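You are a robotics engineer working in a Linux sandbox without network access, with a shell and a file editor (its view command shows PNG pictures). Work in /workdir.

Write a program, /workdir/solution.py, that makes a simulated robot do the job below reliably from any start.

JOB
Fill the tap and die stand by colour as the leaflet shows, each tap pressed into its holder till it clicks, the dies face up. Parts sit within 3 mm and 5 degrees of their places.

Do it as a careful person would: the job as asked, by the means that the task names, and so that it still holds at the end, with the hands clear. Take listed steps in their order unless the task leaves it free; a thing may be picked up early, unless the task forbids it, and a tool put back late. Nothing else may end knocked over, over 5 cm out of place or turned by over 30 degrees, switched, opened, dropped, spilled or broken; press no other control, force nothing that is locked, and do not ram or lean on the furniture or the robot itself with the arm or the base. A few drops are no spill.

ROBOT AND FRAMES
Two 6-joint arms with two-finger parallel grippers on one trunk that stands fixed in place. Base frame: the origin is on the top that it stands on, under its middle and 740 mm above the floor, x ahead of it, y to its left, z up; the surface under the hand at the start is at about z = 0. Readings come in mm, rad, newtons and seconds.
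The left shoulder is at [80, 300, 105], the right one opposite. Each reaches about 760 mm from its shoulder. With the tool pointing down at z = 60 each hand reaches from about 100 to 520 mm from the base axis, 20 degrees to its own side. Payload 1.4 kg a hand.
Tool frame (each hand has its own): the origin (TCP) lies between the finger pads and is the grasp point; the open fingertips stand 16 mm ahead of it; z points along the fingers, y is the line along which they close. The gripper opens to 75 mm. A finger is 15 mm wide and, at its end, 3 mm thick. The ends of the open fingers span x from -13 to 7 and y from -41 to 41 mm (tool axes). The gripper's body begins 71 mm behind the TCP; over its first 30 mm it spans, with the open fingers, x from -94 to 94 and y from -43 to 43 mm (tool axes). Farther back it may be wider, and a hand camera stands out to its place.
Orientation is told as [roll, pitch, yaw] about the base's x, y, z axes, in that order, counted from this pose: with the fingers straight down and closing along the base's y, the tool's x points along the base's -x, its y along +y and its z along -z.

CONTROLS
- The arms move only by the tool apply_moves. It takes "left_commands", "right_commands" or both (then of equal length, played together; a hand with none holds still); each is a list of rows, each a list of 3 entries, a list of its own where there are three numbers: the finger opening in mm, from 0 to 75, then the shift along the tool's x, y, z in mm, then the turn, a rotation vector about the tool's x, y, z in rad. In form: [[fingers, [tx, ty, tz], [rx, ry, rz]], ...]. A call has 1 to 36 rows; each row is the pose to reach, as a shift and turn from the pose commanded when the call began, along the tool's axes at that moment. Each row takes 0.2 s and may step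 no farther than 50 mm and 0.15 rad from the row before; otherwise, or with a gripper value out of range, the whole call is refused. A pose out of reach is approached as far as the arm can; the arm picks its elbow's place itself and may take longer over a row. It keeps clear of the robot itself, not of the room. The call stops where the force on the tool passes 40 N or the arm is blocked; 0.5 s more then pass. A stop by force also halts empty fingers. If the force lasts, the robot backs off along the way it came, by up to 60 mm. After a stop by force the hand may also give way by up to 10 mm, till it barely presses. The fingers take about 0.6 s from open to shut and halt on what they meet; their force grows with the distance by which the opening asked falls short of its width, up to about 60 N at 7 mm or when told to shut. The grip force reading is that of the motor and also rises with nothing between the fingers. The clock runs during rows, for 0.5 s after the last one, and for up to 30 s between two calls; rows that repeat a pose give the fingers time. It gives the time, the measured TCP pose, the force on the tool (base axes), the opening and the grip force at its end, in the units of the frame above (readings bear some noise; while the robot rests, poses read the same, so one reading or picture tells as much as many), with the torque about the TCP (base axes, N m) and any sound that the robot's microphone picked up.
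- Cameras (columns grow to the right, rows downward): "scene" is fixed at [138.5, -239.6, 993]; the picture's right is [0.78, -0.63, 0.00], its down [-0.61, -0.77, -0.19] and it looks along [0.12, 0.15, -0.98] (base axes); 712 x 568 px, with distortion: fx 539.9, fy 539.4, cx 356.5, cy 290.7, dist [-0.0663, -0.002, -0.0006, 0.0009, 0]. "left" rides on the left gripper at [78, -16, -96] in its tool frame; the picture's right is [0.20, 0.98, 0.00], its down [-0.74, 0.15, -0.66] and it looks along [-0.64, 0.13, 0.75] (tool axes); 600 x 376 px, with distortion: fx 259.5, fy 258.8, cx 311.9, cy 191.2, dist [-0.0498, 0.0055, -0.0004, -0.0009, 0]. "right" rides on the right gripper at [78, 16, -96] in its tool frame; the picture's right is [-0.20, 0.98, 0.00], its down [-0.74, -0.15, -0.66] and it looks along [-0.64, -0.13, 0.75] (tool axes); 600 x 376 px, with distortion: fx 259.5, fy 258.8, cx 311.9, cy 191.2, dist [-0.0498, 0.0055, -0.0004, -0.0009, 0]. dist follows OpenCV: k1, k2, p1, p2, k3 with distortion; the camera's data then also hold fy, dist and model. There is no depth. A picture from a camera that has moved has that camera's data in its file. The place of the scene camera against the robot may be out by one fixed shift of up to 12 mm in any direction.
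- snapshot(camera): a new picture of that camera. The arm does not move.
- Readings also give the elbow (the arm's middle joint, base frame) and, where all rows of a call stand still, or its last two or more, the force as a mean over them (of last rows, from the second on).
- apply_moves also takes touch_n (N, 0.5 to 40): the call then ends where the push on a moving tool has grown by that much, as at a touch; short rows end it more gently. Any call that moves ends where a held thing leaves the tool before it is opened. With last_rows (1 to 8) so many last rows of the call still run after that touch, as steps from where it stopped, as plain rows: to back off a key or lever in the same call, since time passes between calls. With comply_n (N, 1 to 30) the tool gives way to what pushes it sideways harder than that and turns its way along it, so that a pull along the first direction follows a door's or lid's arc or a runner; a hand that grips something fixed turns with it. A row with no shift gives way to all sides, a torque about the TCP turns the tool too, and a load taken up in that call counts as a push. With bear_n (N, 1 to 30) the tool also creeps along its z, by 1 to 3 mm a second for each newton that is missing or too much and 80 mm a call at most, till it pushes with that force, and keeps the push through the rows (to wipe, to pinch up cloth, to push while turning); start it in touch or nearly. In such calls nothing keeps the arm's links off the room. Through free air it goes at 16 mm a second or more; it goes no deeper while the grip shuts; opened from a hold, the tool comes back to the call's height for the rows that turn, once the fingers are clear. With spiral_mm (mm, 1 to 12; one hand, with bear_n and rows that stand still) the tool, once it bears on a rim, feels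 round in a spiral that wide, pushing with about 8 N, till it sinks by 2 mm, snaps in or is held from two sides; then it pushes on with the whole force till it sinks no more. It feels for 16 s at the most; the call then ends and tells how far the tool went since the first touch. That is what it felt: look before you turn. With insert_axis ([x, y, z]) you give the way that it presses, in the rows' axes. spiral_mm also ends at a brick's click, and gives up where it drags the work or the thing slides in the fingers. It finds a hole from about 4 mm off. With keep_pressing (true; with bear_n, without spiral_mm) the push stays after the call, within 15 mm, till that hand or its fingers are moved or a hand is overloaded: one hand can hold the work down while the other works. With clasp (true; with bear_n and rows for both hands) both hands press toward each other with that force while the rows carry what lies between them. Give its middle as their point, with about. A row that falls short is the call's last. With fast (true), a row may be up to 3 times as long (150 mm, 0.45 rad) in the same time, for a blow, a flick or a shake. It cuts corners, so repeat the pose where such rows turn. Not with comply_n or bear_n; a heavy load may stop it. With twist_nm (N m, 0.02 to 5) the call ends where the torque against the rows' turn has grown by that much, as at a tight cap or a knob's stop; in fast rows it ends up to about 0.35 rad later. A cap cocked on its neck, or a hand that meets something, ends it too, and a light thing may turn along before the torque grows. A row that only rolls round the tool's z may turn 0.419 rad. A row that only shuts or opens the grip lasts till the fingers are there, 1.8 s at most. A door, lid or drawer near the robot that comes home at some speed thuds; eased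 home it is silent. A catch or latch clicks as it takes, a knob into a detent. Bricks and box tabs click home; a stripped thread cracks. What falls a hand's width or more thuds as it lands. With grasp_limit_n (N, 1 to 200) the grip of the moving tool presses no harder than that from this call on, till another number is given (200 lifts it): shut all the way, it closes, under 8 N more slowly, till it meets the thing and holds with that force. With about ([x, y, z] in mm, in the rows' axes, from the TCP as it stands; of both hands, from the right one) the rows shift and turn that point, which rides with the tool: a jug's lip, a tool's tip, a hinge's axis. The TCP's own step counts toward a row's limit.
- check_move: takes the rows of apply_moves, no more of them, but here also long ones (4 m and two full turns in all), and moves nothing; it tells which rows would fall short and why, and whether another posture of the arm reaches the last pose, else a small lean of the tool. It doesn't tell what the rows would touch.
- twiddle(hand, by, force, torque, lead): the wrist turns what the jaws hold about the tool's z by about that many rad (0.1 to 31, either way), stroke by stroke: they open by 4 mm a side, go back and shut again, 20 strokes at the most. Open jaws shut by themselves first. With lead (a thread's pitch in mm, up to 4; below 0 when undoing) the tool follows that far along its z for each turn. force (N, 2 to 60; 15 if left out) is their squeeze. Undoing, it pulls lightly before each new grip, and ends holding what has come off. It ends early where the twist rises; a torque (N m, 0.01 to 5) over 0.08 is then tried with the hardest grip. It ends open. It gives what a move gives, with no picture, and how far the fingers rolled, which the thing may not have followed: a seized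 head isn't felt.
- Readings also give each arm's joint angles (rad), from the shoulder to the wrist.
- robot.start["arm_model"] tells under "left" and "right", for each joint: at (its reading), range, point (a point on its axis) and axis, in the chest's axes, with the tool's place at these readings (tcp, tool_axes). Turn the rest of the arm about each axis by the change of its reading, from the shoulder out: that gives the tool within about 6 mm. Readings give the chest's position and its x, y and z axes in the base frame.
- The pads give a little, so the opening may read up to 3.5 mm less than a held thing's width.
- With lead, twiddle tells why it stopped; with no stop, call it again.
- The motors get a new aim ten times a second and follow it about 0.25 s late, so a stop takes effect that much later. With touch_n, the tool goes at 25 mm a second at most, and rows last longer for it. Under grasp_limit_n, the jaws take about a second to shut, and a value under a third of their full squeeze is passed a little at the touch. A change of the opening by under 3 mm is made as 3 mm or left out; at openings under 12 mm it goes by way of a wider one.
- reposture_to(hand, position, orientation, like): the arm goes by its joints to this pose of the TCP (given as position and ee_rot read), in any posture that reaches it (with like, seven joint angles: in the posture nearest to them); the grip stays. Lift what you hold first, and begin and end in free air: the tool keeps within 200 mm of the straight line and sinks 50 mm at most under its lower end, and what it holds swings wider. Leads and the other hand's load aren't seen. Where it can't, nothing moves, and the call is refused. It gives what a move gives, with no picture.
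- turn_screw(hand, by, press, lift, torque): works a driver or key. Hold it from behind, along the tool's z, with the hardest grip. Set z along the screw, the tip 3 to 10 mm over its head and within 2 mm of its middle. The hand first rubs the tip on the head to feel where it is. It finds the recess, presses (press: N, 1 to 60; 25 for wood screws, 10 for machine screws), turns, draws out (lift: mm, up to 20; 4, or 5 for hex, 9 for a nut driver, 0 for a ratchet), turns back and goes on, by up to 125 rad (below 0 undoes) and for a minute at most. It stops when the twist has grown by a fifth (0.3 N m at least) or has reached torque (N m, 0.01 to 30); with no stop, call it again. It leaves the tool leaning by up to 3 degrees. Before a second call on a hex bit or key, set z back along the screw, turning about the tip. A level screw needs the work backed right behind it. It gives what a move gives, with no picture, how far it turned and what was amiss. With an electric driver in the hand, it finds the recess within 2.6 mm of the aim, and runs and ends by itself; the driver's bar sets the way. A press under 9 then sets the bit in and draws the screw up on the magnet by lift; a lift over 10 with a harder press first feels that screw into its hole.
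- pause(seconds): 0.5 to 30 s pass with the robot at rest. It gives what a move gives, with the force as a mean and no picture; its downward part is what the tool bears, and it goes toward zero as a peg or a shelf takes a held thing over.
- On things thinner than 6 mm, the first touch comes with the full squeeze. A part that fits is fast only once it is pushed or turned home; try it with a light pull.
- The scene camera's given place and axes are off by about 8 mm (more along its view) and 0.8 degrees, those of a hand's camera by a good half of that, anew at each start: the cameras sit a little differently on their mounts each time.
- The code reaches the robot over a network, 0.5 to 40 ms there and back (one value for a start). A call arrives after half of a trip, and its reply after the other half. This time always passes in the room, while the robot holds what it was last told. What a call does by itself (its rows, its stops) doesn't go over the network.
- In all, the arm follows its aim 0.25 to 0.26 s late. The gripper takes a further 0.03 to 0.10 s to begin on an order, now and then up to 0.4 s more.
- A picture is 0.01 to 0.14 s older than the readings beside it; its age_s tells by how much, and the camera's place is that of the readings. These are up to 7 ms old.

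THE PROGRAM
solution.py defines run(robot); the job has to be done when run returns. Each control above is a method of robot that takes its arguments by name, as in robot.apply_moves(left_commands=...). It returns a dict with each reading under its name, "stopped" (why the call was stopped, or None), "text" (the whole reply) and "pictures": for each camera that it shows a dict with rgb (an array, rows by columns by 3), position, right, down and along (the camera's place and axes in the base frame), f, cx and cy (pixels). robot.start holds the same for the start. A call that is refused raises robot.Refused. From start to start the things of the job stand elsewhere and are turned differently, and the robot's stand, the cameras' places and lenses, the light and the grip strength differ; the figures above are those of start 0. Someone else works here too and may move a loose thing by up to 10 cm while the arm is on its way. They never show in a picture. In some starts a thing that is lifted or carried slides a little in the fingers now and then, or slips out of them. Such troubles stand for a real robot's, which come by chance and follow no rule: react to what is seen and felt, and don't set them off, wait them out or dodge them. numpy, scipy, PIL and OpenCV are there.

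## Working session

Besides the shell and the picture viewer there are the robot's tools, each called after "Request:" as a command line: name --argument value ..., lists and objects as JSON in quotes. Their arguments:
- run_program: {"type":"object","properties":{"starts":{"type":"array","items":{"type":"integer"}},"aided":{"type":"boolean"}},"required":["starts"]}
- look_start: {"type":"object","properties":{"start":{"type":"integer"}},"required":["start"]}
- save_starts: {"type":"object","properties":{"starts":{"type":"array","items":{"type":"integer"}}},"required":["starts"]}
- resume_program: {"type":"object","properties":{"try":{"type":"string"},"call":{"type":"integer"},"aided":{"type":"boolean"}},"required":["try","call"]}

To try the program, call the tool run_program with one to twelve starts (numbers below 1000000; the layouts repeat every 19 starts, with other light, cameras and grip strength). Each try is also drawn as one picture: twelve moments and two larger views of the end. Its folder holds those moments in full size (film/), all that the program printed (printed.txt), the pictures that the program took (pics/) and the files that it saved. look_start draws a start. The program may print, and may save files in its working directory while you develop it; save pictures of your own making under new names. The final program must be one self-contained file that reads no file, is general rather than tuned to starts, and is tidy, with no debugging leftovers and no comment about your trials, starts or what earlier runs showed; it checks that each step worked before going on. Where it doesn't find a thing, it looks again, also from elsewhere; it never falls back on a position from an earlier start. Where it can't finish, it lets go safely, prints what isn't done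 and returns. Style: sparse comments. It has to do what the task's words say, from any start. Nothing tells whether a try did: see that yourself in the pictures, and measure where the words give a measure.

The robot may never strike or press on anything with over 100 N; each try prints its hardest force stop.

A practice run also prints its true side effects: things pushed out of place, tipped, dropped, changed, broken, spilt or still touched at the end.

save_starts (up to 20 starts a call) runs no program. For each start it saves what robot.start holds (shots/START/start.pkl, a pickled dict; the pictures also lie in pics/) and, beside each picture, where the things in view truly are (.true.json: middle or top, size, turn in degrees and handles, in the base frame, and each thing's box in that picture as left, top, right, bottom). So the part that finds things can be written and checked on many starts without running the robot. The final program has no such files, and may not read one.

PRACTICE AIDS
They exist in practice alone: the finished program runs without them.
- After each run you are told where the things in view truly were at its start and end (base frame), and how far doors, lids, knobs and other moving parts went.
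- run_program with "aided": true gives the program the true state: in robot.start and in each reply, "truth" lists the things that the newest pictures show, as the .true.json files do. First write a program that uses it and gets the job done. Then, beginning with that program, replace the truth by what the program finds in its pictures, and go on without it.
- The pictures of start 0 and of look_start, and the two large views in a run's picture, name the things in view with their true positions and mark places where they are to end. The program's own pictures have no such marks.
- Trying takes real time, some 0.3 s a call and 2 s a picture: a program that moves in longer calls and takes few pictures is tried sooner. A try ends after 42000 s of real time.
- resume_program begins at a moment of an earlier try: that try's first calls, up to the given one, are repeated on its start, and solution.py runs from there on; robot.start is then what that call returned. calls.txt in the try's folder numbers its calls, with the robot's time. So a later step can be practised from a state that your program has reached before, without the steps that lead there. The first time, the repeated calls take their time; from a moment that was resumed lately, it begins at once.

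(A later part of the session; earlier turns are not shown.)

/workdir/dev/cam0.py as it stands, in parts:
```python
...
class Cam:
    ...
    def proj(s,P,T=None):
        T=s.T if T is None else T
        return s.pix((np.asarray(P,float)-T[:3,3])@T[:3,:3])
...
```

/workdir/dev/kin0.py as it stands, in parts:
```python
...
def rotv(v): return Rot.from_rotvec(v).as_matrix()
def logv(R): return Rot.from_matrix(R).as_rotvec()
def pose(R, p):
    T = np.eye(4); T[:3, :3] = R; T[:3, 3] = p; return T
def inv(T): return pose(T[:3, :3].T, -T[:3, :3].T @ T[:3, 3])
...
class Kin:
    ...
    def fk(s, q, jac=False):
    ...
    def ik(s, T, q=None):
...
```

View /workdir/tmp/a.png

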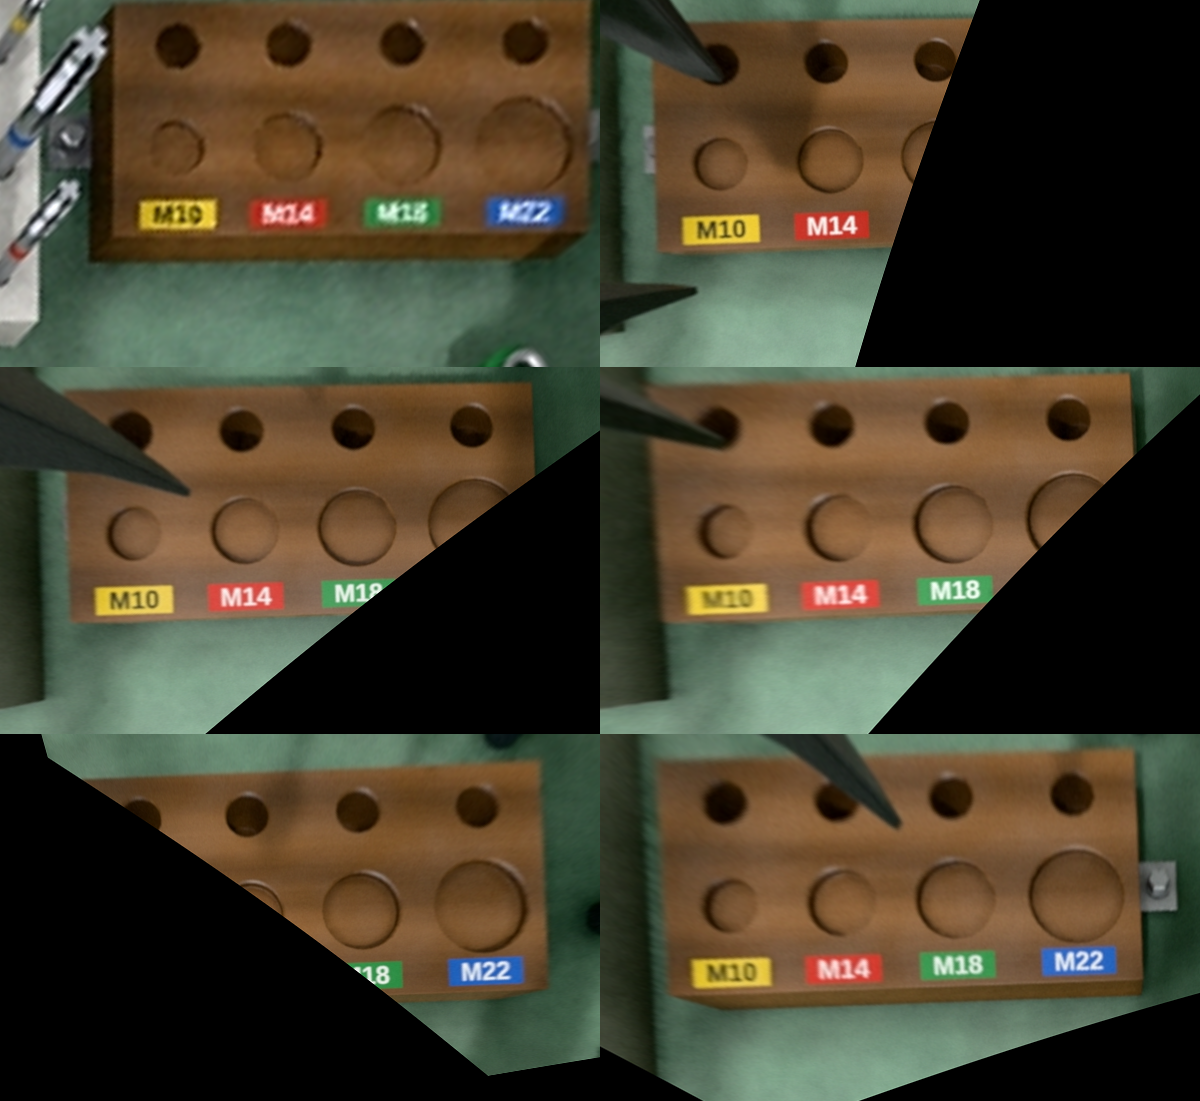

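```bash
cd /workdir/dev; cat > t4.py <<'EOF'
from cam0 import *
from scipy.optimize import least_squares
from scipy.sparse import lil_matrix
import sys
np.set_printoptions(precision=2,suppress=True,linewidth=170)
dims0=np.r_[143,70, 104,38,-30,-104, 45,13, -56.5,23,8.6]
def model(d):
    L,W=d[:2]; ys=d[2:6]; hx,hr=d[6:8]; lx,ll,lw=d[8:11]
    P=[];N=[];K=[]
    def seg(a,b,n,k,m):
        t=np.linspace(.08,.92,m)[:,None]
        P.append(np.array(a)*(1-t)+np.array(b)*t); N.append(np.tile(n,(m,1))); K.extend([k]*m)
    def rect(x,y,w,l,k,m1,m2):
        seg([x+w,y-l],[x+w,y+l],[1,0],k,m1);seg([x-w,y-l],[x-w,y+l],[-1,0],k,m1)
        seg([x-w,y+l],[x+w,y+l],[0,1],k,m2);seg([x-w,y-l],[x+w,y-l],[0,-1],k,m2)
    rect(0,0,W,L,0,40,20)
    a=np.arange(24)*np.pi/12; c=np.c_[np.cos(a),np.sin(a)]
    for i,y in enumerate(ys):
        P.append([hx,y]+hr*c);N.append(c);K.extend([1]*24)
        rect(lx,y,lw,ll,2,10,4)
    P=np.vstack(P);N=np.vstack(N)
    return np.c_[P,np.zeros(len(P))],np.c_[N,np.zeros(len(P))],np.array(K)
def measure(cam,T,d,R,fm):
    P,N,K=model(d)
    Xc=(P-T[:3,3])@T[:3,:3]
    p=cam.proj(P,T); t=cam.proj(P+np.cross([0,0,1],N)*.5,T)-p; t/=np.linalg.norm(t,axis=1)[:,None]+1e-9
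    n=np.c_[t[:,1],-t[:,0]]; n*=np.sign(((cam.proj(P+N*.5,T)-p)*n).sum(1))[:,None]
    ok=(Xc[:,2]>20)&(np.hypot(Xc[:,0],Xc[:,1])<1.6*Xc[:,2])&(p[:,0]>R+3)&(p[:,0]<596-R)&(p[:,1]>R+3)&(p[:,1]<372-R)
    ok&=~((K==0)&(((T[:3,3]-P)*N).sum(1)>0))
    ok[ok]&=~fm[p[ok,1].astype(int),p[ok,0].astype(int)]
    i=np.where(ok)[0]
    if len(i)<10: return i,p[i],n[i]
    s=np.arange(-R-1,R+1.01,.5)
    G=(p[i,None]+n[i,None]*s[None,:,None]).astype(np.float32)
    im=cv2.GaussianBlur(cam.rgb.astype(np.float32),(0,0),0.7)
    V=cv2.remap(im,G[...,0],G[...,1],cv2.INTER_CUBIC)
    g=V[:,2:]-V[:,:-2]; s=s[1:-1]
    sc=np.where((K[i]==0)[:,None],g[...,1]-g[...,0]+.3*g[...,2],np.where((K[i]==1)[:,None],g.mean(2),np.linalg.norm(g,axis=2)))
    j=np.argmax((sc*np.exp(-.5*(s/R)**2))[:,1:-1],1)+1; r=np.arange(len(i))
    a,b,c=sc[r,j-1],sc[r,j],sc[r,j+1]
    off=s[j]+.5*np.clip(.5*(a-c)/np.minimum(a-2*b+c,-1e-6),-1,1)
    g=b>4
    return i[g],(p[i]+n[i]*off[:,None])[g],n[i][g]
def upd(T,x): return T@pose(rotv(x[:3]/200),x[3:])
out={}
for run in sys.argv[1:]:
    L=[l for l in pickle.load(open(f'../runs/{run}/log.pkl','rb')) if l['kind']=='pic'][6:]
    cams=[Cam(l['pic']) for l in L]
    fm=np.percentile([c.rgb.max(2) for c in cams],80,axis=0)<95; fm[:130]=0
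    fm=cv2.dilate(cv2.morphologyEx(fm.astype(np.uint8),cv2.MORPH_CLOSE,np.ones((9,9))),np.ones((11,11)))>0
    S=pose(rotv([0,0,0.03]),[370,-203,30])
    Ts=[]
    for c in cams:
        best=None
        T0=inv(S)@c.T0
        for dx,dy in [(0,0),(8,0),(-8,0),(0,8),(0,-8),(8,8),(8,-8),(-8,8),(-8,-8)]:
            T=pose(np.eye(3),[dx,dy,0])@T0; P=model(dims0)[0]
            for R in (14,10,7,4,3):
                i,q,n=measure(c,T,dims0,R,fm)
                if len(i)<30: break
                x=least_squares(lambda x:np.r_[((c.proj(P[i],upd(T,x))-q)*n).sum(1),x*.3],np.zeros(6),loss='cauchy',f_scale=R/4).x
                T=upd(T,x)
            else:
                e=((c.proj(P[i],T)-q)*n).sum(1); sc=(np.abs(e)<1).sum()
                if best is None or sc>best[0]: best=(sc,len(e),T)
                if sc>.85*len(e): break
        Ts.append(best[2] if best and best[0]>.7*best[1] and best[0]>90 else None)
    use=[k for k,T in enumerate(Ts) if T is not None]; print(len(use),'of',len(Ts))
    d=dims0.copy()
    for it in range(3):
        M=[measure(cams[k],Ts[k],d,2.5,fm) for k in use]
        def res(x):
            P=model(d+x[:11])[0]
            return np.concatenate([((cams[k].proj(P[i],upd(Ts[k],x[11+6*m:17+6*m]))-q)*n).sum(1) for m,(k,(i,q,n)) in enumerate(zip(use,M))]+[[100*(d[2]+x[2]-d[5]-x[5]-208)]])
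        sp=lil_matrix((len(res(np.zeros(11+6*len(use)))),11+6*len(use)),dtype=int); sp[:,:11]=1; r=0
        for m,(i,_,_) in enumerate(M): sp[r:r+len(i),11+6*m:17+6*m]=1; r+=len(i)
        o=least_squares(res,np.zeros(sp.shape[1]),jac_sparsity=sp,loss='cauchy',f_scale=.4,max_nfev=25,x_scale='jac')
        d=d+o.x[:11]
        for m,k in enumerate(use): Ts[k]=upd(Ts[k],o.x[11+6*m:17+6*m])
        print(d,np.median(np.abs(o.fun)))
    pickle.dump([(k+6,Ts[k],len(M[m][0])) for m,k in enumerate(use)],open(f'../tmp/poses_{run}.pkl','wb'))
EOF
time python3 t4.py 004_start3 004_start22
```

```text
45 of 45
[ 142.98   71.25  104.03   37.88  -30.3  -103.97   44.57   12.83  -56.48   22.71    8.41] 0.23247831745782493
[ 143.01   71.35  104.05   37.88  -30.35 -103.95   44.56   12.83  -56.5    22.67    8.39] 0.2467526672597183
[ 143.     71.38  104.07   37.89  -30.36 -103.93   44.56   12.84  -56.52   22.66    8.4 ] 0.24487596331979727
45 of 45
[ 143.04   71.32  104.03   37.91  -30.33 -103.97   44.56   13.04  -56.48   22.61    8.32] 0.19199442843981865
[ 143.04   71.39  104.05   37.92  -30.35 -103.95   44.57   13.05  -56.49   22.61    8.3 ] 0.19046298052379768
[ 143.04   71.41  104.07   37.92  -30.36 -103.93   44.58   13.06  -56.49   22.59    8.3 ] 0.18607750730977257
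real	0m22.359s
user	0m22.437s
sys	0m0.100s
```

```bash
cd /workdir/dev; cat > t5.py <<'EOF'
from cam0 import *
from scipy.optimize import least_squares
import sys
np.set_printoptions(precision=2,suppress=True,linewidth=170)
d=pickle.load(open('/workdir/shots/3/start.pkl','rb'))
k=Kin(d['arm_model']['right'],np.array([0,0,105.]))
for run in sys.argv[1:]:
    L=[l for l in pickle.load(open(f'../runs/{run}/log.pkl','rb')) if l['kind']=='pic']
    Ms=[inv(k.fk(np.array(l['r']['right_joint angles'])[J]))@Cam(l['pic']).T0 for l in L]
    M=pose(Rot.from_matrix([m[:3,:3] for m in Ms]).mean().as_matrix(),np.mean([m[:3,3] for m in Ms],0)); print(M[:3].round(4).tolist(), np.std([m[:3,3] for m in Ms],0))
    D=[]
    for i,T,n in pickle.load(open(f'../tmp/poses_{run}.pkl','rb')):
        c=Cam(L[i]['pic']); q,_=k.ik(c.T0@inv(M),np.array(L[i]['r']['right_joint angles'])[J])
        qc,_=k.ik(L[i]['C'],q)
        F,Jm,pt,ax=k.fk(q,True)
        # gravity torque estimate
        ms=[(1,1.2,(pt[1]+pt[2])/2),(2,1.0,(pt[2]+pt[3])/2),(3,.45,pt[4]),(5,.9,(F@[-35,0,-100,1])[:3])]
        g=np.array([sum(np.cross(p-pt[j],[0,0,-9.81e-3*m])@ax[j] for a,m,p in ms if a>=j) for j in range(6)])
        if n>130: D.append((q,np.sign(qc-q),g,T))
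    print(len(D),'g mean',np.mean([x[2] for x in D],0),'sd',np.std([x[2] for x in D],0))
    for name,mask in [('none',[]),('off',[0]),('off+grav',[0,1]),('off+dir',[0,2]),('off+grav+dir',[0,1,2]),('off+grav+sgn',[0,1,3]),('off+grav+lin',[0,1,4]),('all',[0,1,2,3,4])]:
        def res(x,prior=True):
            S=pose(rotv([0,0,x[3]/1000]),x[:3]+[370,-203,30]); Mm=M@pose(rotv(x[4:7]/1000),x[7:10]); sc=1+x[10]/1000
            p=x[11:].reshape(5,6)*np.array([m in mask for m in range(5)])[:,None]/1000
            E=[]
            for q,s,g,T in D:
                A=k.fk(q+p[0]+p[1]*g+p[2]*s+p[3]*np.tanh(g/.05)+p[4]*(q-k.at))@Mm
                B=S@pose(T[:3,:3],T[:3,3]*sc)
                E.append(np.r_[(A@[0,0,170,1]-B@[0,0,170,1])[:3],logv(A[:3,:3]@B[:3,:3].T)*100])
            return np.r_[np.ravel(E),x[4:7]/8*.3,x[7:10]/4*.3,x[10]/5*.3,x[11:]/40*.3] if prior else np.array(E)
        o=least_squares(res,np.zeros(41),loss='soft_l1')
        print(name,'rms',res(o.x,False).std(0),'S',o.x[:4],'mount',o.x[4:11])
        if name in('off','off+grav','all'): print(o.x[11:].reshape(5,6)[mask])
EOF
time python3 t5.py 004_start3 004_start22
```

```text
[[-0.2018, -0.7389, -0.6429, 77.8411], [0.9794, -0.1525, -0.1321, 16.4157], [-0.0004, -0.6563, 0.7545, -97.0576]] [0.25 0.37 0.2 ]
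43 g mean [0.   4.24 4.91 0.38 0.01 0.  ] sd [0.   1.61 0.16 0.19 0.06 0.  ]
none rms [0.78 1.08 0.98 0.64 1.03 0.37] S [-9.3   3.81  1.33  5.32] mount [ 11.6  -39.05   9.51  13.89   0.24  -4.05 -19.06]
off rms [0.58 0.94 0.83 0.49 0.75 0.38] S [ -8.98  -5.85   0.06 -22.32] mount [  6.3   -6.39  -8.     7.84   0.04  -3.   -25.31]
[[-18.1   -5.75  13.43  -2.25  17.29  43.84]]
off+grav rms [0.48 0.93 0.72 0.47 0.63 0.38] S [-11.81  -6.28  -3.46 -21.43] mount [  7.97  -5.91  -7.39   7.66  -0.37  -1.28 -31.14]
[[-16.15 -28.94  54.33 -18.34  18.23  44.86]
 [ -0.     2.24  -3.45   9.78  11.06  -0.11]]
off+dir rms [0.49 0.45 0.73 0.46 0.78 0.32] S [-10.5    0.83  -0.58  -0.94] mount [  6.69  -6.47  -8.01   7.82  -0.35  -1.55 -28.47]
off+grav+dir rms [0.44 0.47 0.72 0.45 0.68 0.3 ] S [-13.12   2.36  -1.34   5.98] mount [  7.98  -6.35  -7.83   7.8    0.47  -1.46 -32.47]
off+grav+sgn rms [0.48 0.93 0.72 0.46 0.63 0.38] S [-11.61  -6.72  -3.39 -22.88] mount [  7.96  -5.83  -7.35   7.69  -0.35  -1.34 -30.9 ]
off+grav+lin rms [0.48 0.9  0.71 0.47 0.58 0.37] S [-14.31  -7.38  -3.82 -22.64] mount [  5.25  -5.71  -7.16   7.71   0.68  -0.21 -43.68]
all rms [0.41 0.42 0.7  0.46 0.59 0.26] S [-17.     1.01  -3.22   6.03] mount [  5.06  -5.99  -7.45   7.84   1.34  -0.57 -43.88]
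[[ 10.14  -4.57  33.34 -31.66  17.69  45.15]
 [  0.    -1.43  -0.34   8.98 -21.99  -0.46]
 [ -3.09  -0.32  -0.36  -1.1   -2.29  -1.97]
 [ -0.    -4.67  33.33   4.62  -0.39  -8.52]
 [  3.45  21.78 -12.99   5.58 -11.27   3.16]]
[[-0.2023, -0.7382, -0.6435, 77.5714], [0.9793, -0.1524, -0.1331, 16.3406], [0.0002, -0.6571, 0.7538, -97.2083]] [0.26 0.42 0.21]
42 g mean [0.   4.19 4.92 0.39 0.01 0.  ] sd [0.   1.61 0.16 0.19 0.06 0.  ]
none rms [0.99 1.23 1.1  0.59 1.16 0.62] S [-9.46  3.68  2.64  5.7 ] mount [-11.42 -31.7   17.65  13.38   3.74  -9.34 -20.25]
off rms [0.7  1.08 0.99 0.44 0.87 0.62] S [ -7.68 -11.69  -0.61 -40.7 ] mount [-18.52   2.17  -0.13   7.25   4.18  -8.92 -27.57]
[[-37.61  -5.54  26.52 -13.74  17.24  44.25]]
off+grav rms [0.61 1.06 0.89 0.42 0.74 0.61] S [-11.91  -7.98  -5.17 -26.11] mount [-17.19   2.85   0.67   6.99   2.78  -6.35 -33.52]
[[-21.43 -30.17  64.98 -29.68  18.38  45.82]
 [ -0.     2.44  -3.    11.95  23.53   7.65]]
off+dir rms [0.6  0.76 0.9  0.4  0.89 0.37] S [ -7.32 -10.73  -1.82 -38.85] mount [-19.58   2.3    0.15   7.1    2.74  -6.57 -29.67]
off+grav+dir rms [0.55 0.75 0.89 0.39 0.77 0.36] S [-10.63  -7.51  -2.78 -26.35] mount [-18.23   2.4    0.29   7.08   3.27  -6.07 -34.05]
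off+grav+sgn rms [0.61 1.05 0.89 0.42 0.74 0.59] S [-11.95  -7.6   -4.99 -24.73] mount [-16.64   2.98   0.75   7.03   2.84  -6.45 -33.16]
off+grav+lin rms [0.6  1.03 0.87 0.42 0.7  0.6 ] S [-15.1  -10.51  -3.74 -31.19] mount [-20.41   3.26   1.08   7.01   3.82  -4.95 -47.85]
all rms [0.52 0.72 0.86 0.41 0.69 0.34] S [-15.6  -10.03  -2.37 -29.32] mount [-22.36   2.95   0.82   7.14   4.42  -4.56 -51.03]
[[-25.15  -5.04  38.1  -36.36  18.14  46.6 ]
 [  0.    -1.88  -0.02   4.01 -30.79   0.48]
 [ -2.45  -0.23  -0.17  -1.79  -3.2   -4.54]
 [ -0.    -4.95  38.11   9.53   0.65   7.11]
 [  2.25  23.72 -19.33  -5.28 -17.87   3.33]]
real	1m0.086s
user	1m26.906s
sys	0m0.068s
```

```bash
cd /workdir/dev; cat > t6.py <<'EOF'
from cam0 import *
L=[l for l in pickle.load(open(f'../runs/004_start22/log.pkl','rb')) if l['kind']=='pic']
m=np.mean([l['pic']['rgb'] for l in L[6:]],0)
m=np.clip(m[125:,90:520]/160,0,1)**.7*255
m=cv2.resize(m.astype(np.uint8),None,fx=4,fy=4,interpolation=cv2.INTER_CUBIC)
cv2.imwrite('../tmp/a.png',m[:,:,::-1])
print([l['r']['right_finger_gap'] for l in L[:8]],[l['r']['right_gripper_force'] for l in L[:8]])
EOF
python3 t6.py
```

```text
[75.2, 60.0, 44.8, 30.0, 15.2, 0.0, 75.2, 75.2] [0.1, 0.0, 0.0, 0.1, 0.0, 41.5, 0.1, 0.1]
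```

View /workdir/tmp/a.png

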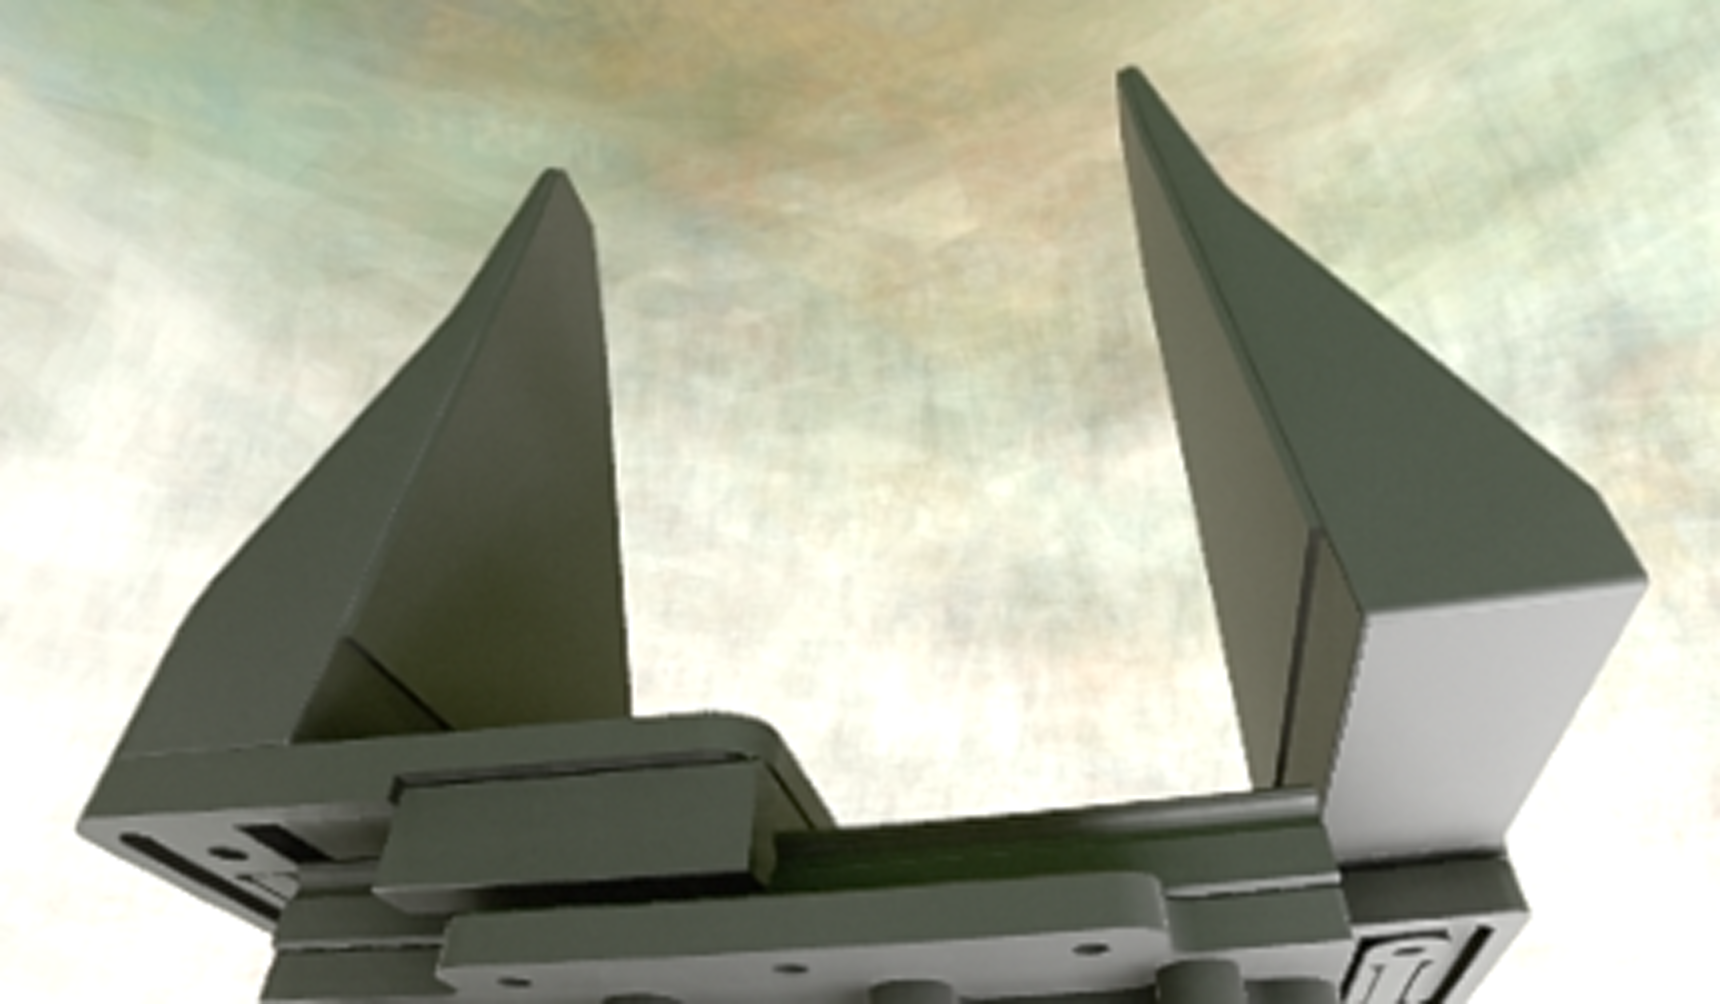

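Request:
save_starts --starts '[19,20,21,22,23,24,25,26,27,28,29,30,31,32,33,34,35,36,37]'

```text
shots/19: start.pkl, pics/000_scene.true.json, pics/000_right.true.json, pics/000_left.true.json
shots/20: start.pkl, pics/000_scene.true.json, pics/000_right.true.json, pics/000_left.true.json
shots/21: start.pkl, pics/000_scene.true.json, pics/000_right.true.json, pics/000_left.true.json
shots/22: start.pkl, pics/000_scene.true.json, pics/000_right.true.json, pics/000_left.true.json
shots/23: start.pkl, pics/000_scene.true.json, pics/000_right.true.json, pics/000_left.true.json
shots/24: start.pkl, pics/000_scene.true.json, pics/000_right.true.json, pics/000_left.true.json
shots/25: start.pkl, pics/000_scene.true.json, pics/000_right.true.json, pics/000_left.true.json
shots/26: start.pkl, pics/000_scene.true.json, pics/000_right.true.json, pics/000_left.true.json
shots/27: start.pkl, pics/000_scene.true.json, pics/000_right.true.json, pics/000_left.true.json
shots/28: start.pkl, pics/000_scene.true.json, pics/000_right.true.json, pics/000_left.true.json
shots/29: start.pkl, pics/000_scene.true.json, pics/000_right.true.json, pics/000_left.true.json
shots/30: start.pkl, pics/000_scene.true.json, pics/000_right.true.json, pics/000_left.true.json
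shots/31: start.pkl, pics/000_scene.true.json, pics/000_right.true.json, pics/000_left.true.json
shots/32: start.pkl, pics/000_scene.true.json, pics/000_right.true.json, pics/000_left.true.json
shots/33: start.pkl, pics/000_scene.true.json, pics/000_right.true.json, pics/000_left.true.json
shots/34: start.pkl, pics/000_scene.true.json, pics/000_right.true.json, pics/000_left.true.json
shots/35: start.pkl, pics/000_scene.true.json, pics/000_right.true.json, pics/000_left.true.json
shots/36: start.pkl, pics/000_scene.true.json, pics/000_right.true.json, pics/000_left.true.json
shots/37: start.pkl, pics/000_scene.true.json, pics/000_right.true.json, pics/000_left.true.json
```

```bash
cd /workdir/dev; cat > t7.py <<'EOF'
from cam0 import *
from scipy.optimize import least_squares
from scipy.sparse import lil_matrix
np.set_printoptions(precision=2,suppress=True,linewidth=170)
def mount(side):
    s=1 if side=='right' else -1
    return pose(Rot.from_matrix([[-0.202*s,-0.7387,-0.6430],[0.9794,-0.1525*s,-0.1326*s],[0,-0.6565,0.7543]]).as_matrix(),[78,16.2*s,-96.5])
L=[l for l in pickle.load(open(f'../runs/004_start22/log.pkl','rb')) if l['kind']=='pic']
c=Cam(L[0]['pic']); M=mount('right')
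def px(u,v): return np.array([90+(u+.5)/4-.5,125+(v+.5)/4-.5])
# initial vertices: pixel on the -y finger, pixel on the +y finger
pairs=[((563,170),(1119,70),0),((593,225),(1120,120),0),((630,715),None,0),((546,169),(1136,67),None),((450,315),(1225,190),None),((205,590),(1597,490),None)]
def res(x):
    T=M@pose(rotv(x[:3]/1000),x[3:6]); V=x[6:].reshape(-1,3); e=[]
    for v,(a,b,y) in zip(V,pairs):
        e+=list(c.proj([v[0],-37.6-v[1],v[2]],T)-px(*a))
        if b: e+=list(c.proj([v[0],37.6+v[1],v[2]],T)-px(*b))
        if y is not None: e.append(v[1]*10)
    return np.r_[e,x[:3]/7,x[3:6]/4,(V[0,2]-16)*3]
o=least_squares(res,np.r_[np.zeros(6),np.tile([0,1,0],6)])
print(o.x[:6],o.x[6:].reshape(-1,3),o.fun)
V0=o.x[6:].reshape(-1,3)
SEG=[(0,1,5,1),(1,2,24,1),(3,4,10,-1),(4,5,20,-1),(0,3,1,-1)]
def model(V,gap):
    P=[];D=[];S=[]
    for sy in (-1,1):
        W=V*[1,sy,1]+[0,sy*gap/2,0]
        for a,b,m,s in SEG:
            t=np.linspace(.15,.85,m)[:,None] if m>1 else np.array([[.5]])
            P.append(W[a]*(1-t)+W[b]*t); D.append(np.tile((W[b]-W[a])/np.linalg.norm(W[b]-W[a]),(m,1))); S+= [s*sy]*m
    return np.vstack(P),np.vstack(D),np.array(S)
def measure(c,T,V,gap,R):
    P,D,S=model(V,gap)
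    p=c.proj(P,T); t=c.proj(P+D*.5,T)-p; t/=np.linalg.norm(t,axis=1)[:,None]
    n=np.c_[-t[:,1],t[:,0]]*S[:,None]
    s=np.arange(-R-1,R+1.01,.5)
    G=(p[:,None]+n[:,None]*s[None,:,None]).astype(np.float32)
    V=cv2.remap(c.im,G[...,0],G[...,1],cv2.INTER_CUBIC)
    g=V[:,2:]-V[:,:-2]; s=s[1:-1]
    sc=g.max(2)
    j=np.argmax((sc*np.exp(-.5*(s/R)**2))[:,1:-1],1)+1; r=np.arange(len(p))
    a,b,cc=sc[r,j-1],sc[r,j],sc[r,j+1]
    off=s[j]+.5*np.clip(.5*(a-cc)/np.minimum(a-2*b+cc,-1e-6),-1,1)
    return p+n*off[:,None],n,(b>8)*1.
groups=[]
for run in ('004_start3','004_start22'):
    L=[l for l in pickle.load(open(f'../runs/{run}/log.pkl','rb')) if l['kind']=='pic']
    groups.append(('right',[(Cam(l['pic']),l['r']['right_finger_gap']) for l in L[:5]+L[6:12]]))
for i in range(38):
    d=pickle.load(open(f'/workdir/shots/{i}/start.pkl','rb'))
    for s in ('left','right'): groups.append((s,[(Cam(d['pictures'][s]),75.1)]))
for g in groups:
    for c,_ in g[1]: c.im=cv2.GaussianBlur(c.rgb.astype(np.float32),(0,0),0.7)
V=V0.copy()
def up(T,x): return T@pose(rotv(x[:3]/1000),x[3:])
X=[]
for s,ims in groups:
    c,gap=ims[0]; best=None
    for dx in (0,-6,6,-12,12):
      for dy in (0,-6,6,-12,12):
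        if best and best[0]>95: break
        x=np.array([0,0,0,dx/2,dy/2,0.]); P=model(V,gap)[0]
        for R in (12,8,5,3):
            q,n,w=measure(c,up(mount(s),x),V,gap,R)
            x=least_squares(lambda x:np.r_[((c.proj(P,up(mount(s),x))-q)*n).sum(1)*w,x[:3]/7,x[3:]/4],x,loss='cauchy',f_scale=R/4).x
        e=((c.proj(P,up(mount(s),x))-q)*n).sum(1); sc=((np.abs(e)<1)*w).sum()
        if best is None or sc>best[0]: best=(sc,x)
    X.append(best[1]); print(int(best[0]),end=' ')
X=np.array(X)
for it in range(3):
    Ms=[[measure(c,up(mount(s),x),V,gap,2.5) for c,gap in ims] for (s,ims),x in zip(groups,X)]
    def parts(z):
        Vv=z[:18].reshape(6,3); Xx=z[18:].reshape(-1,6)
        return [np.concatenate([((c.proj(model(Vv,gap)[0],up(mount(s),x))-q)*n).sum(1)*w for (c,gap),(q,n,w) in zip(ims,ms)]+[x[:3]/7*.5,x[3:]/4*.5]) for (s,ims),x,ms in zip(groups,Xx,Ms)]+[np.r_[Vv[:3,1]*30,(Vv-V0).ravel()*.05]]
    z=np.r_[V.ravel(),X.ravel()]; pp=parts(z); sp=lil_matrix((sum(map(len,pp)),len(z)),dtype=int); sp[:,:18]=1; r=0
    for m,p in enumerate(pp[:-1]): sp[r:r+len(p),18+6*m:24+6*m]=1; r+=len(p)
    o=least_squares(lambda z:np.concatenate(parts(z)),z,jac_sparsity=sp,loss='soft_l1',f_scale=.4,max_nfev=20,x_scale='jac',tr_options=dict(atol=1e-10,btol=1e-10,maxiter=2000))
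    V=o.x[:18].reshape(6,3); X=o.x[18:].reshape(-1,6)
    print(V.round(2).tolist(),np.median(np.abs(o.fun[o.fun!=0])))
print(X.mean(0),X.std(0),np.abs(X).max(0)); print(X[:2],X[2+7],X[2+45]); print(X[2::2].mean(0),X[3::2].mean(0))
pickle.dump((V,X),open('../tmp/fing.pkl','wb'))
EOF
time python3 t7.py
```

```text
[ -5.55 -19.42 -16.42   9.34  -0.57  -2.28] [[  6.58  -0.    16.01]
 [ -3.03  -0.    17.43]
 [-48.41  -0.   -35.2 ]
 [  7.19   2.01  15.52]
 [  6.1    7.37 -10.32]
 [ -8.25  34.48 -39.83]] [-0.29 -1.28  0.23  1.2  -0.02 -0.42 -3.1   0.71  2.82 -0.04  0.   -0.   -0.   -0.14 -0.84  0.12  0.77 -0.28 -2.01  0.25  1.78  0.35  4.54 -0.42 -3.65 -0.79 -2.77 -2.35
  2.34 -0.14 -0.57  0.03]
81 80 95 75 94 91 93 85 90 82 92 81 96 76 96 88 92 71 91 72 88 82 89 85 95 97 90 89 91 82 90 89 93 72 91 88 95 67 92 91 93 84 96 84 88 86 100 84 98 89 93 77 87 91 76 71 94 61 94 78 92 82 96 85 88 85 84 79 89 88 88 72 91 77 93 90 93 91 [[5.0, 0.27, 16.52], [-7.18, -0.01, 16.39], [-52.82, 1.06, -41.3], [5.45, 2.8, 15.38], [5.04, 7.79, -10.85], [5.4, 20.8, -42.83]] 0.15259405361630884
[[3.83, 0.01, 15.71], [-7.05, -0.48, 14.05], [-51.6, 2.2, -36.42], [5.89, 2.1, 18.29], [5.8, 7.51, -11.61], [5.39, 12.83, -23.08]] 0.1326884086603613
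[[6.76, 0.01, 15.73], [-7.62, -0.61, 12.81], [-16.13, 0.23, 3.47], [5.89, 2.53, 15.28], [5.32, 7.73, -11.32], [6.94, -2.32, 8.45]] 0.12498836492044874
[-0.82  0.18 -0.66  0.41 -0.   -0.04] [3.32 4.74 4.91 2.88 2.69 5.12] [17.12 25.33 13.07  8.22  6.88 10.98]
[[  4.4   -2.23  -9.17   6.55  -3.36   1.08]
 [-17.12   2.96  -1.08   6.22  -0.26  -4.08]] [ 5.8  -2.3  -8.52  6.55 -3.26  1.27] [-9.69 -0.1  -3.07  6.62  0.69 -3.98]
[-0.51  1.77  2.3   0.06  0.07 -0.54] [-0.84 -1.41 -3.39  0.45  0.02  0.54]
real	2m7.218s
user	2m18.917s
sys	0m0.519s
```

```bash
cd /workdir/dev; python3 - <<'EOF'
s=open('t7.py').read()
a=s.index("SEG=["); b=s.index("def model")
s=s[:a]+"""V0=np.array([[5.5,0,16],[-7,0,16],[-14,0,6],[-22,0,-4],[-34,0,-18],[-46,0,-32],[5.5,2.6,16],[5.5,7.7,-11],[5.5,20.4,-42]],float)
NV=len(V0)
SEG=[(0,1,4,1),(1,2,5,1),(2,3,5,1),(3,4,7,1),(4,5,7,1),(6,7,12,-1),(7,8,20,-1),(0,6,1,-1)]
"""+s[b:]
s=s.replace("z[:18].reshape(6,3)","z[:3*NV].reshape(NV,3)").replace("z[18:]","z[3*NV:]").replace("sp[:,:18]","sp[:,:3*NV]").replace("18+6*m:24+6*m","3*NV+6*m:3*NV+6+6*m").replace("o.x[:18].reshape(6,3)","o.x[:3*NV].reshape(NV,3)").replace("o.x[18:]","o.x[3*NV:]")
s=s.replace("np.r_[Vv[:3,1]*30,(Vv-V0).ravel()*.05]","np.r_[Vv[:6,1]*30,(Vv-V0)[:,2]*np.array([100,3,100,100,100,100,100,3,100]),(Vv[6,0]-Vv[0,0])*10,(Vv-V0).ravel()*.05]")
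s=s.replace("loss='soft_l1',f_scale=.4,max_nfev=20","max_nfev=12").replace("Ms=[[measure(c,up(mount(s),x),V,gap,2.5)","Ms=[[meas2(c,up(mount(s),x),V,gap,2.5)")
s=s.replace("groups=[]","""def meas2(c,T,V,gap,R):
    q,n,w=measure(c,T,V,gap,R); e=((c.proj(model(V,gap)[0],T)-q)*n).sum(1)
    return q,n,w/np.sqrt(1+(e/.5)**2)
groups=[]""").replace("best[0]>95","best[0]>100").replace("range(3):\n    Ms","range(4):\n    Ms")
open('t7.py','w').write(s)
EOF
time python3 t7.py | tail -n 9
```

```text
  2.34 -0.14 -0.57  0.03]
95 98 107 89 103 98 110 101 107 95 107 92 110 95 107 96 103 79 107 91 108 91 106 91 108 94 106 94 111 94 108 107 103 90 106 100 106 84 107 105 108 86 105 98 109 96 109 99 104 99 109 92 101 93 95 77 107 86 108 83 107 97 110 87 108 93 110 95 103 101 103 94 108 98 107 95 108 104 [[5.94, -0.03, 16.0], [-5.38, -0.02, 15.91], [-14.12, -0.03, 6.0], [-21.87, 0.06, -4.0], [-31.91, 0.1, -18.0], [-42.39, 0.02, -32.0], [5.99, 2.63, 16.0], [6.41, 7.18, -11.27], [6.73, 19.66, -42.0]] 0.127337282562485
[[5.96, -0.03, 16.0], [-4.83, -0.03, 16.21], [-14.18, -0.05, 6.0], [-21.96, 0.05, -4.0], [-31.81, 0.14, -18.0], [-42.0, 0.05, -32.0], [6.02, 2.64, 16.0], [6.57, 7.08, -11.42], [6.92, 19.47, -42.0]] 0.13328934139313312
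[[5.97, -0.03, 16.0], [-4.71, -0.03, 16.28], [-14.19, -0.06, 6.0], [-21.94, 0.04, -4.0], [-31.75, 0.15, -18.0], [-41.85, 0.06, -32.0], [6.04, 2.63, 16.0], [6.66, 7.01, -11.46], [7.08, 19.3, -42.0]] 0.1356946654935365
[[5.97, -0.03, 16.0], [-4.69, -0.03, 16.29], [-14.16, -0.06, 6.0], [-21.9, 0.04, -4.0], [-31.69, 0.16, -18.0], [-41.77, 0.07, -32.0], [6.04, 2.63, 16.0], [6.74, 6.96, -11.53], [7.18, 19.19, -42.0]] 0.13671495476171305
[ 0.18 -0.66  0.41  0.54 -0.67  0.63] [5.5  5.03 5.59 2.84 2.55 5.07] [19.01 11.29 15.53  7.45  6.91 11.53]
[[ 10.55  -1.77  -2.98   6.41  -3.23   1.51]
 [-15.55  10.03   3.53   5.09  -0.6   -3.84]] [ 8.81 -2.96 -1.24  6.63 -3.53  1.87] [-14.36   0.64   6.97   6.45  -0.59  -3.26]
[-0.51  2.8  -3.56 -0.04 -0.69  0.06] [ 1.   -4.38  4.39  0.83 -0.59  1.3 ]
real	1m10.999s
user	1m14.552s
sys	0m0.442s
```

```bash
cd /workdir/dev; cat > t8.py <<'EOF'
from kin0 import *
np.set_printoptions(precision=2,suppress=True,linewidth=160)
for st in (3,22):
    L=pickle.load(open(f'../runs/004_start{st}/log.pkl','rb'))
    d=pickle.load(open(f'/workdir/shots/{st}/start.pkl','rb'))
    k=Kin(d['arm_model']['right'],np.array([0,0,105.]))
    E=[];TA=[];Q=[];FF=[];A=[]
    for l in L:
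        if l['kind']!='move': continue
        r=l['r'];q=np.array(r['right_joint angles'])[J]
        qc,_=k.ik(l['C'],q); _,Jm,_,_=k.fk(q,True); Jm[:3]/=1000
        w=np.r_[r.get('right_mean force',r['right_force']),r['right_wrist_torque']]
        E.append(qc-q);TA.append(Jm.T@w);Q.append(q)
    E=np.array(E)[6:];TA=np.array(TA)[6:];Q=np.array(Q)[6:]
    for j in range(6):
        a=np.polyfit(E[:,j],TA[:,j],1); print(j,a,np.std(TA[:,j]-np.polyval(a,E[:,j])).round(3),np.std(TA[:,j]).round(3))
    if st==3:
        for i in range(1,22): print(E[i]*1000,(Q[i]-Q[i-1]),TA[i])
print(r['text'])
EOF
python3 t8.py
```

```text
0 [-21.65   0.  ] 0.169 0.22
1 [18.29  0.07] 0.216 0.331
2 [-43.85   0.  ] 0.259 0.919
3 [15.17  0.03] 0.494 0.547
4 [-0.88 -0.  ] 0.125 0.126
5 [-2.   -0.01] 0.059 0.07
[ -4.66  14.31 -19.1   14.62   5.45  17.91] [-0.34  0.03 -0.12  0.04  0.01  0.26] [-0.    0.51  1.34  0.83 -0.07  0.06]
[ -9.17 -18.31  15.3   13.83   9.28  16.97] [-0.39 -0.24  0.25  0.01  0.07  1.05] [-0.04 -0.41 -0.97 -0.46 -0.   -0.  ]
[ -0.34  12.71 -23.85  10.78 -21.34 -25.7 ] [ 0.06 -0.02  0.01 -0.17 -0.41 -1.5 ] [ 0.21  0.3   1.02  0.7  -0.02  0.11]
[  6.29  16.48 -24.37  20.17  13.94  22.53] [ 0.36 -0.05  0.13 -0.21  0.71  1.67] [-0.61  0.55  1.07  0.55  0.27 -0.19]
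[ -2.54   2.77 -21.86  14.79 -11.53 -25.37] [-0.37 -0.06 -0.09  0.3  -0.44 -1.2 ] [ 0.3   0.49  0.82  0.22 -0.17  0.07]
[  4.45  10.11 -17.28 -16.69  15.77  24.42] [ 0.55  0.12 -0.1  -0.13  0.31  0.97] [-0.01  0.48  1.11  0.69 -0.04 -0.11]
[ -7.53 -15.81  19.63  17.88  14.04  15.95] [-0.16 -0.13  0.04  0.11  0.07  0.25] [ 0.21 -0.34 -0.96 -0.63 -0.1   0.05]
[  8.69  14.12 -18.01  14.79  -9.85 -20.02] [ 0.13  0.45 -0.28  0.11 -0.25 -1.23] [-0.1   0.34  1.25  0.9  -0.01  0.14]
[ 10.41 -10.16  19.76  10.93 -11.81 -10.56] [ 0.29 -0.48  0.24  0.1  -0.11 -0.18] [-0.09 -0.18 -0.72 -0.49  0.09 -0.03]
[-11.04  -2.55  13.38 -16.19 -21.81   9.51] [-0.98 -0.26  0.28 -0.21 -0.06  0.22] [ 0.06 -0.26 -0.64 -0.27 -0.   -0.09]
[  9.9  -11.67  16.07 -16.08 -13.75 -14.57] [ 0.13 -0.02  0.03 -0.01 -0.13 -0.19] [-0.08 -0.21 -0.85 -0.49 -0.01 -0.  ]
[  9.94   8.77 -22.53  17.55  14.2   23.19] [ 0.44  0.09 -0.15  0.16  0.32  0.79] [-0.12  0.19  0.95  0.54  0.13 -0.1 ]
[  3.92  -9.62  16.48  -1.59 -22.22 -24.79] [ 0.16 -0.1   0.03 -0.   -0.3  -0.82] [-0.23 -0.14 -0.47 -0.2   0.21 -0.03]
[ -6.27  12.16 -21.95  14.32  13.15  22.72] [-0.41  0.35 -0.17 -0.19  0.49  1.26] [-0.11  0.29  1.16  0.76  0.01 -0.1 ]
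[  3.43   8.98  17.92   7.82 -15.68 -17.94] [ 0.59 -0.05  0.21  0.05 -0.18 -0.33] [ 0.05 -0.28 -0.56 -0.26 -0.05  0.07]
[ -3.33  15.01 -21.22  15.87  -0.41  17.59] [-0.78  0.29 -0.34  0.12  0.01  0.64] [ 0.21  0.16  0.68  0.48 -0.02 -0.11]
[  4.94 -11.74  18.12 -19.01   4.25 -22.08] [ 0.04 -0.4   0.27 -0.14  0.03 -0.62] [-0.12 -0.31 -0.79 -0.4   0.05  0.05]
[  6.07  10.26 -23.02  -4.6  -13.54 -19.34] [ 0.21  0.16 -0.18 -0.02 -0.17 -0.51] [-0.5   0.51  1.19  0.68  0.3   0.01]
[  8.47   9.28  19.74   8.    17.59 -16.09] [ 0.3   0.01  0.18  0.1   0.04 -0.61] [-0.11 -0.29 -0.33 -0.03  0.07  0.02]
[ -8.79  -9.39  16.92 -18.55 -18.83  12.15] [-0.58 -0.3   0.22 -0.11 -0.09  0.31] [ 0.11 -0.14 -0.64 -0.37 -0.07 -0.03]
[  1.52  15.34 -27.04  16.6   10.87  11.55] [ 0.4   0.02 -0.04  0.12  0.08  0.23] [-0.03  0.16  0.77  0.45  0.03 -0.03]
0 [-20.05  -0.02] 0.141 0.192
1 [17.    0.09] 0.219 0.329
2 [-44.67   0.05] 0.255 0.905
3 [17.    0.07] 0.488 0.551
4 [-1.05  0.02] 0.122 0.123
5 [-2.19 -0.01] 0.066 0.079
clock: 124.4
left_position: [397.3, 293.8, 106.4]
left_ee_rot: [-0.016, 0.012, 0.007]
left_force: [-0.8, 0.8, 0.8]
left_wrist_torque: [0.01, 0.0, -0.03]
left_finger_gap: 75.2
left_gripper_force: 0.1
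left_joint angles: [0.009, 0.438, 0.0, 1.365, 1.351, 1.555, 0.016]
left_elbow: [192.1, 298.9, 343.9]
right_position: [332.7, -318.3, 136.2]
right_ee_rot: [0.009, -0.009, 0.309]
right_force: [-3.4, 0.8, -1.7]
right_wrist_torque: [0.03, -0.08, 0.03]
right_finger_gap: 75.2
right_gripper_force: 0.0
right_joint angles: [-0.021, 0.159, 0.0, 1.609, 1.37, 1.56, -0.33]
right_elbow: [122.1, -300.8, 366.0]
right joints allow a turn about the tool's z of: [2.443, -1.745]
chest position: [0.0, 0.0, 104.9]
chest axes: [[1.0, 0.0, 0.0], [0.0, 1.0, 0.0], [0.0, 0.0, 1.0]]
```

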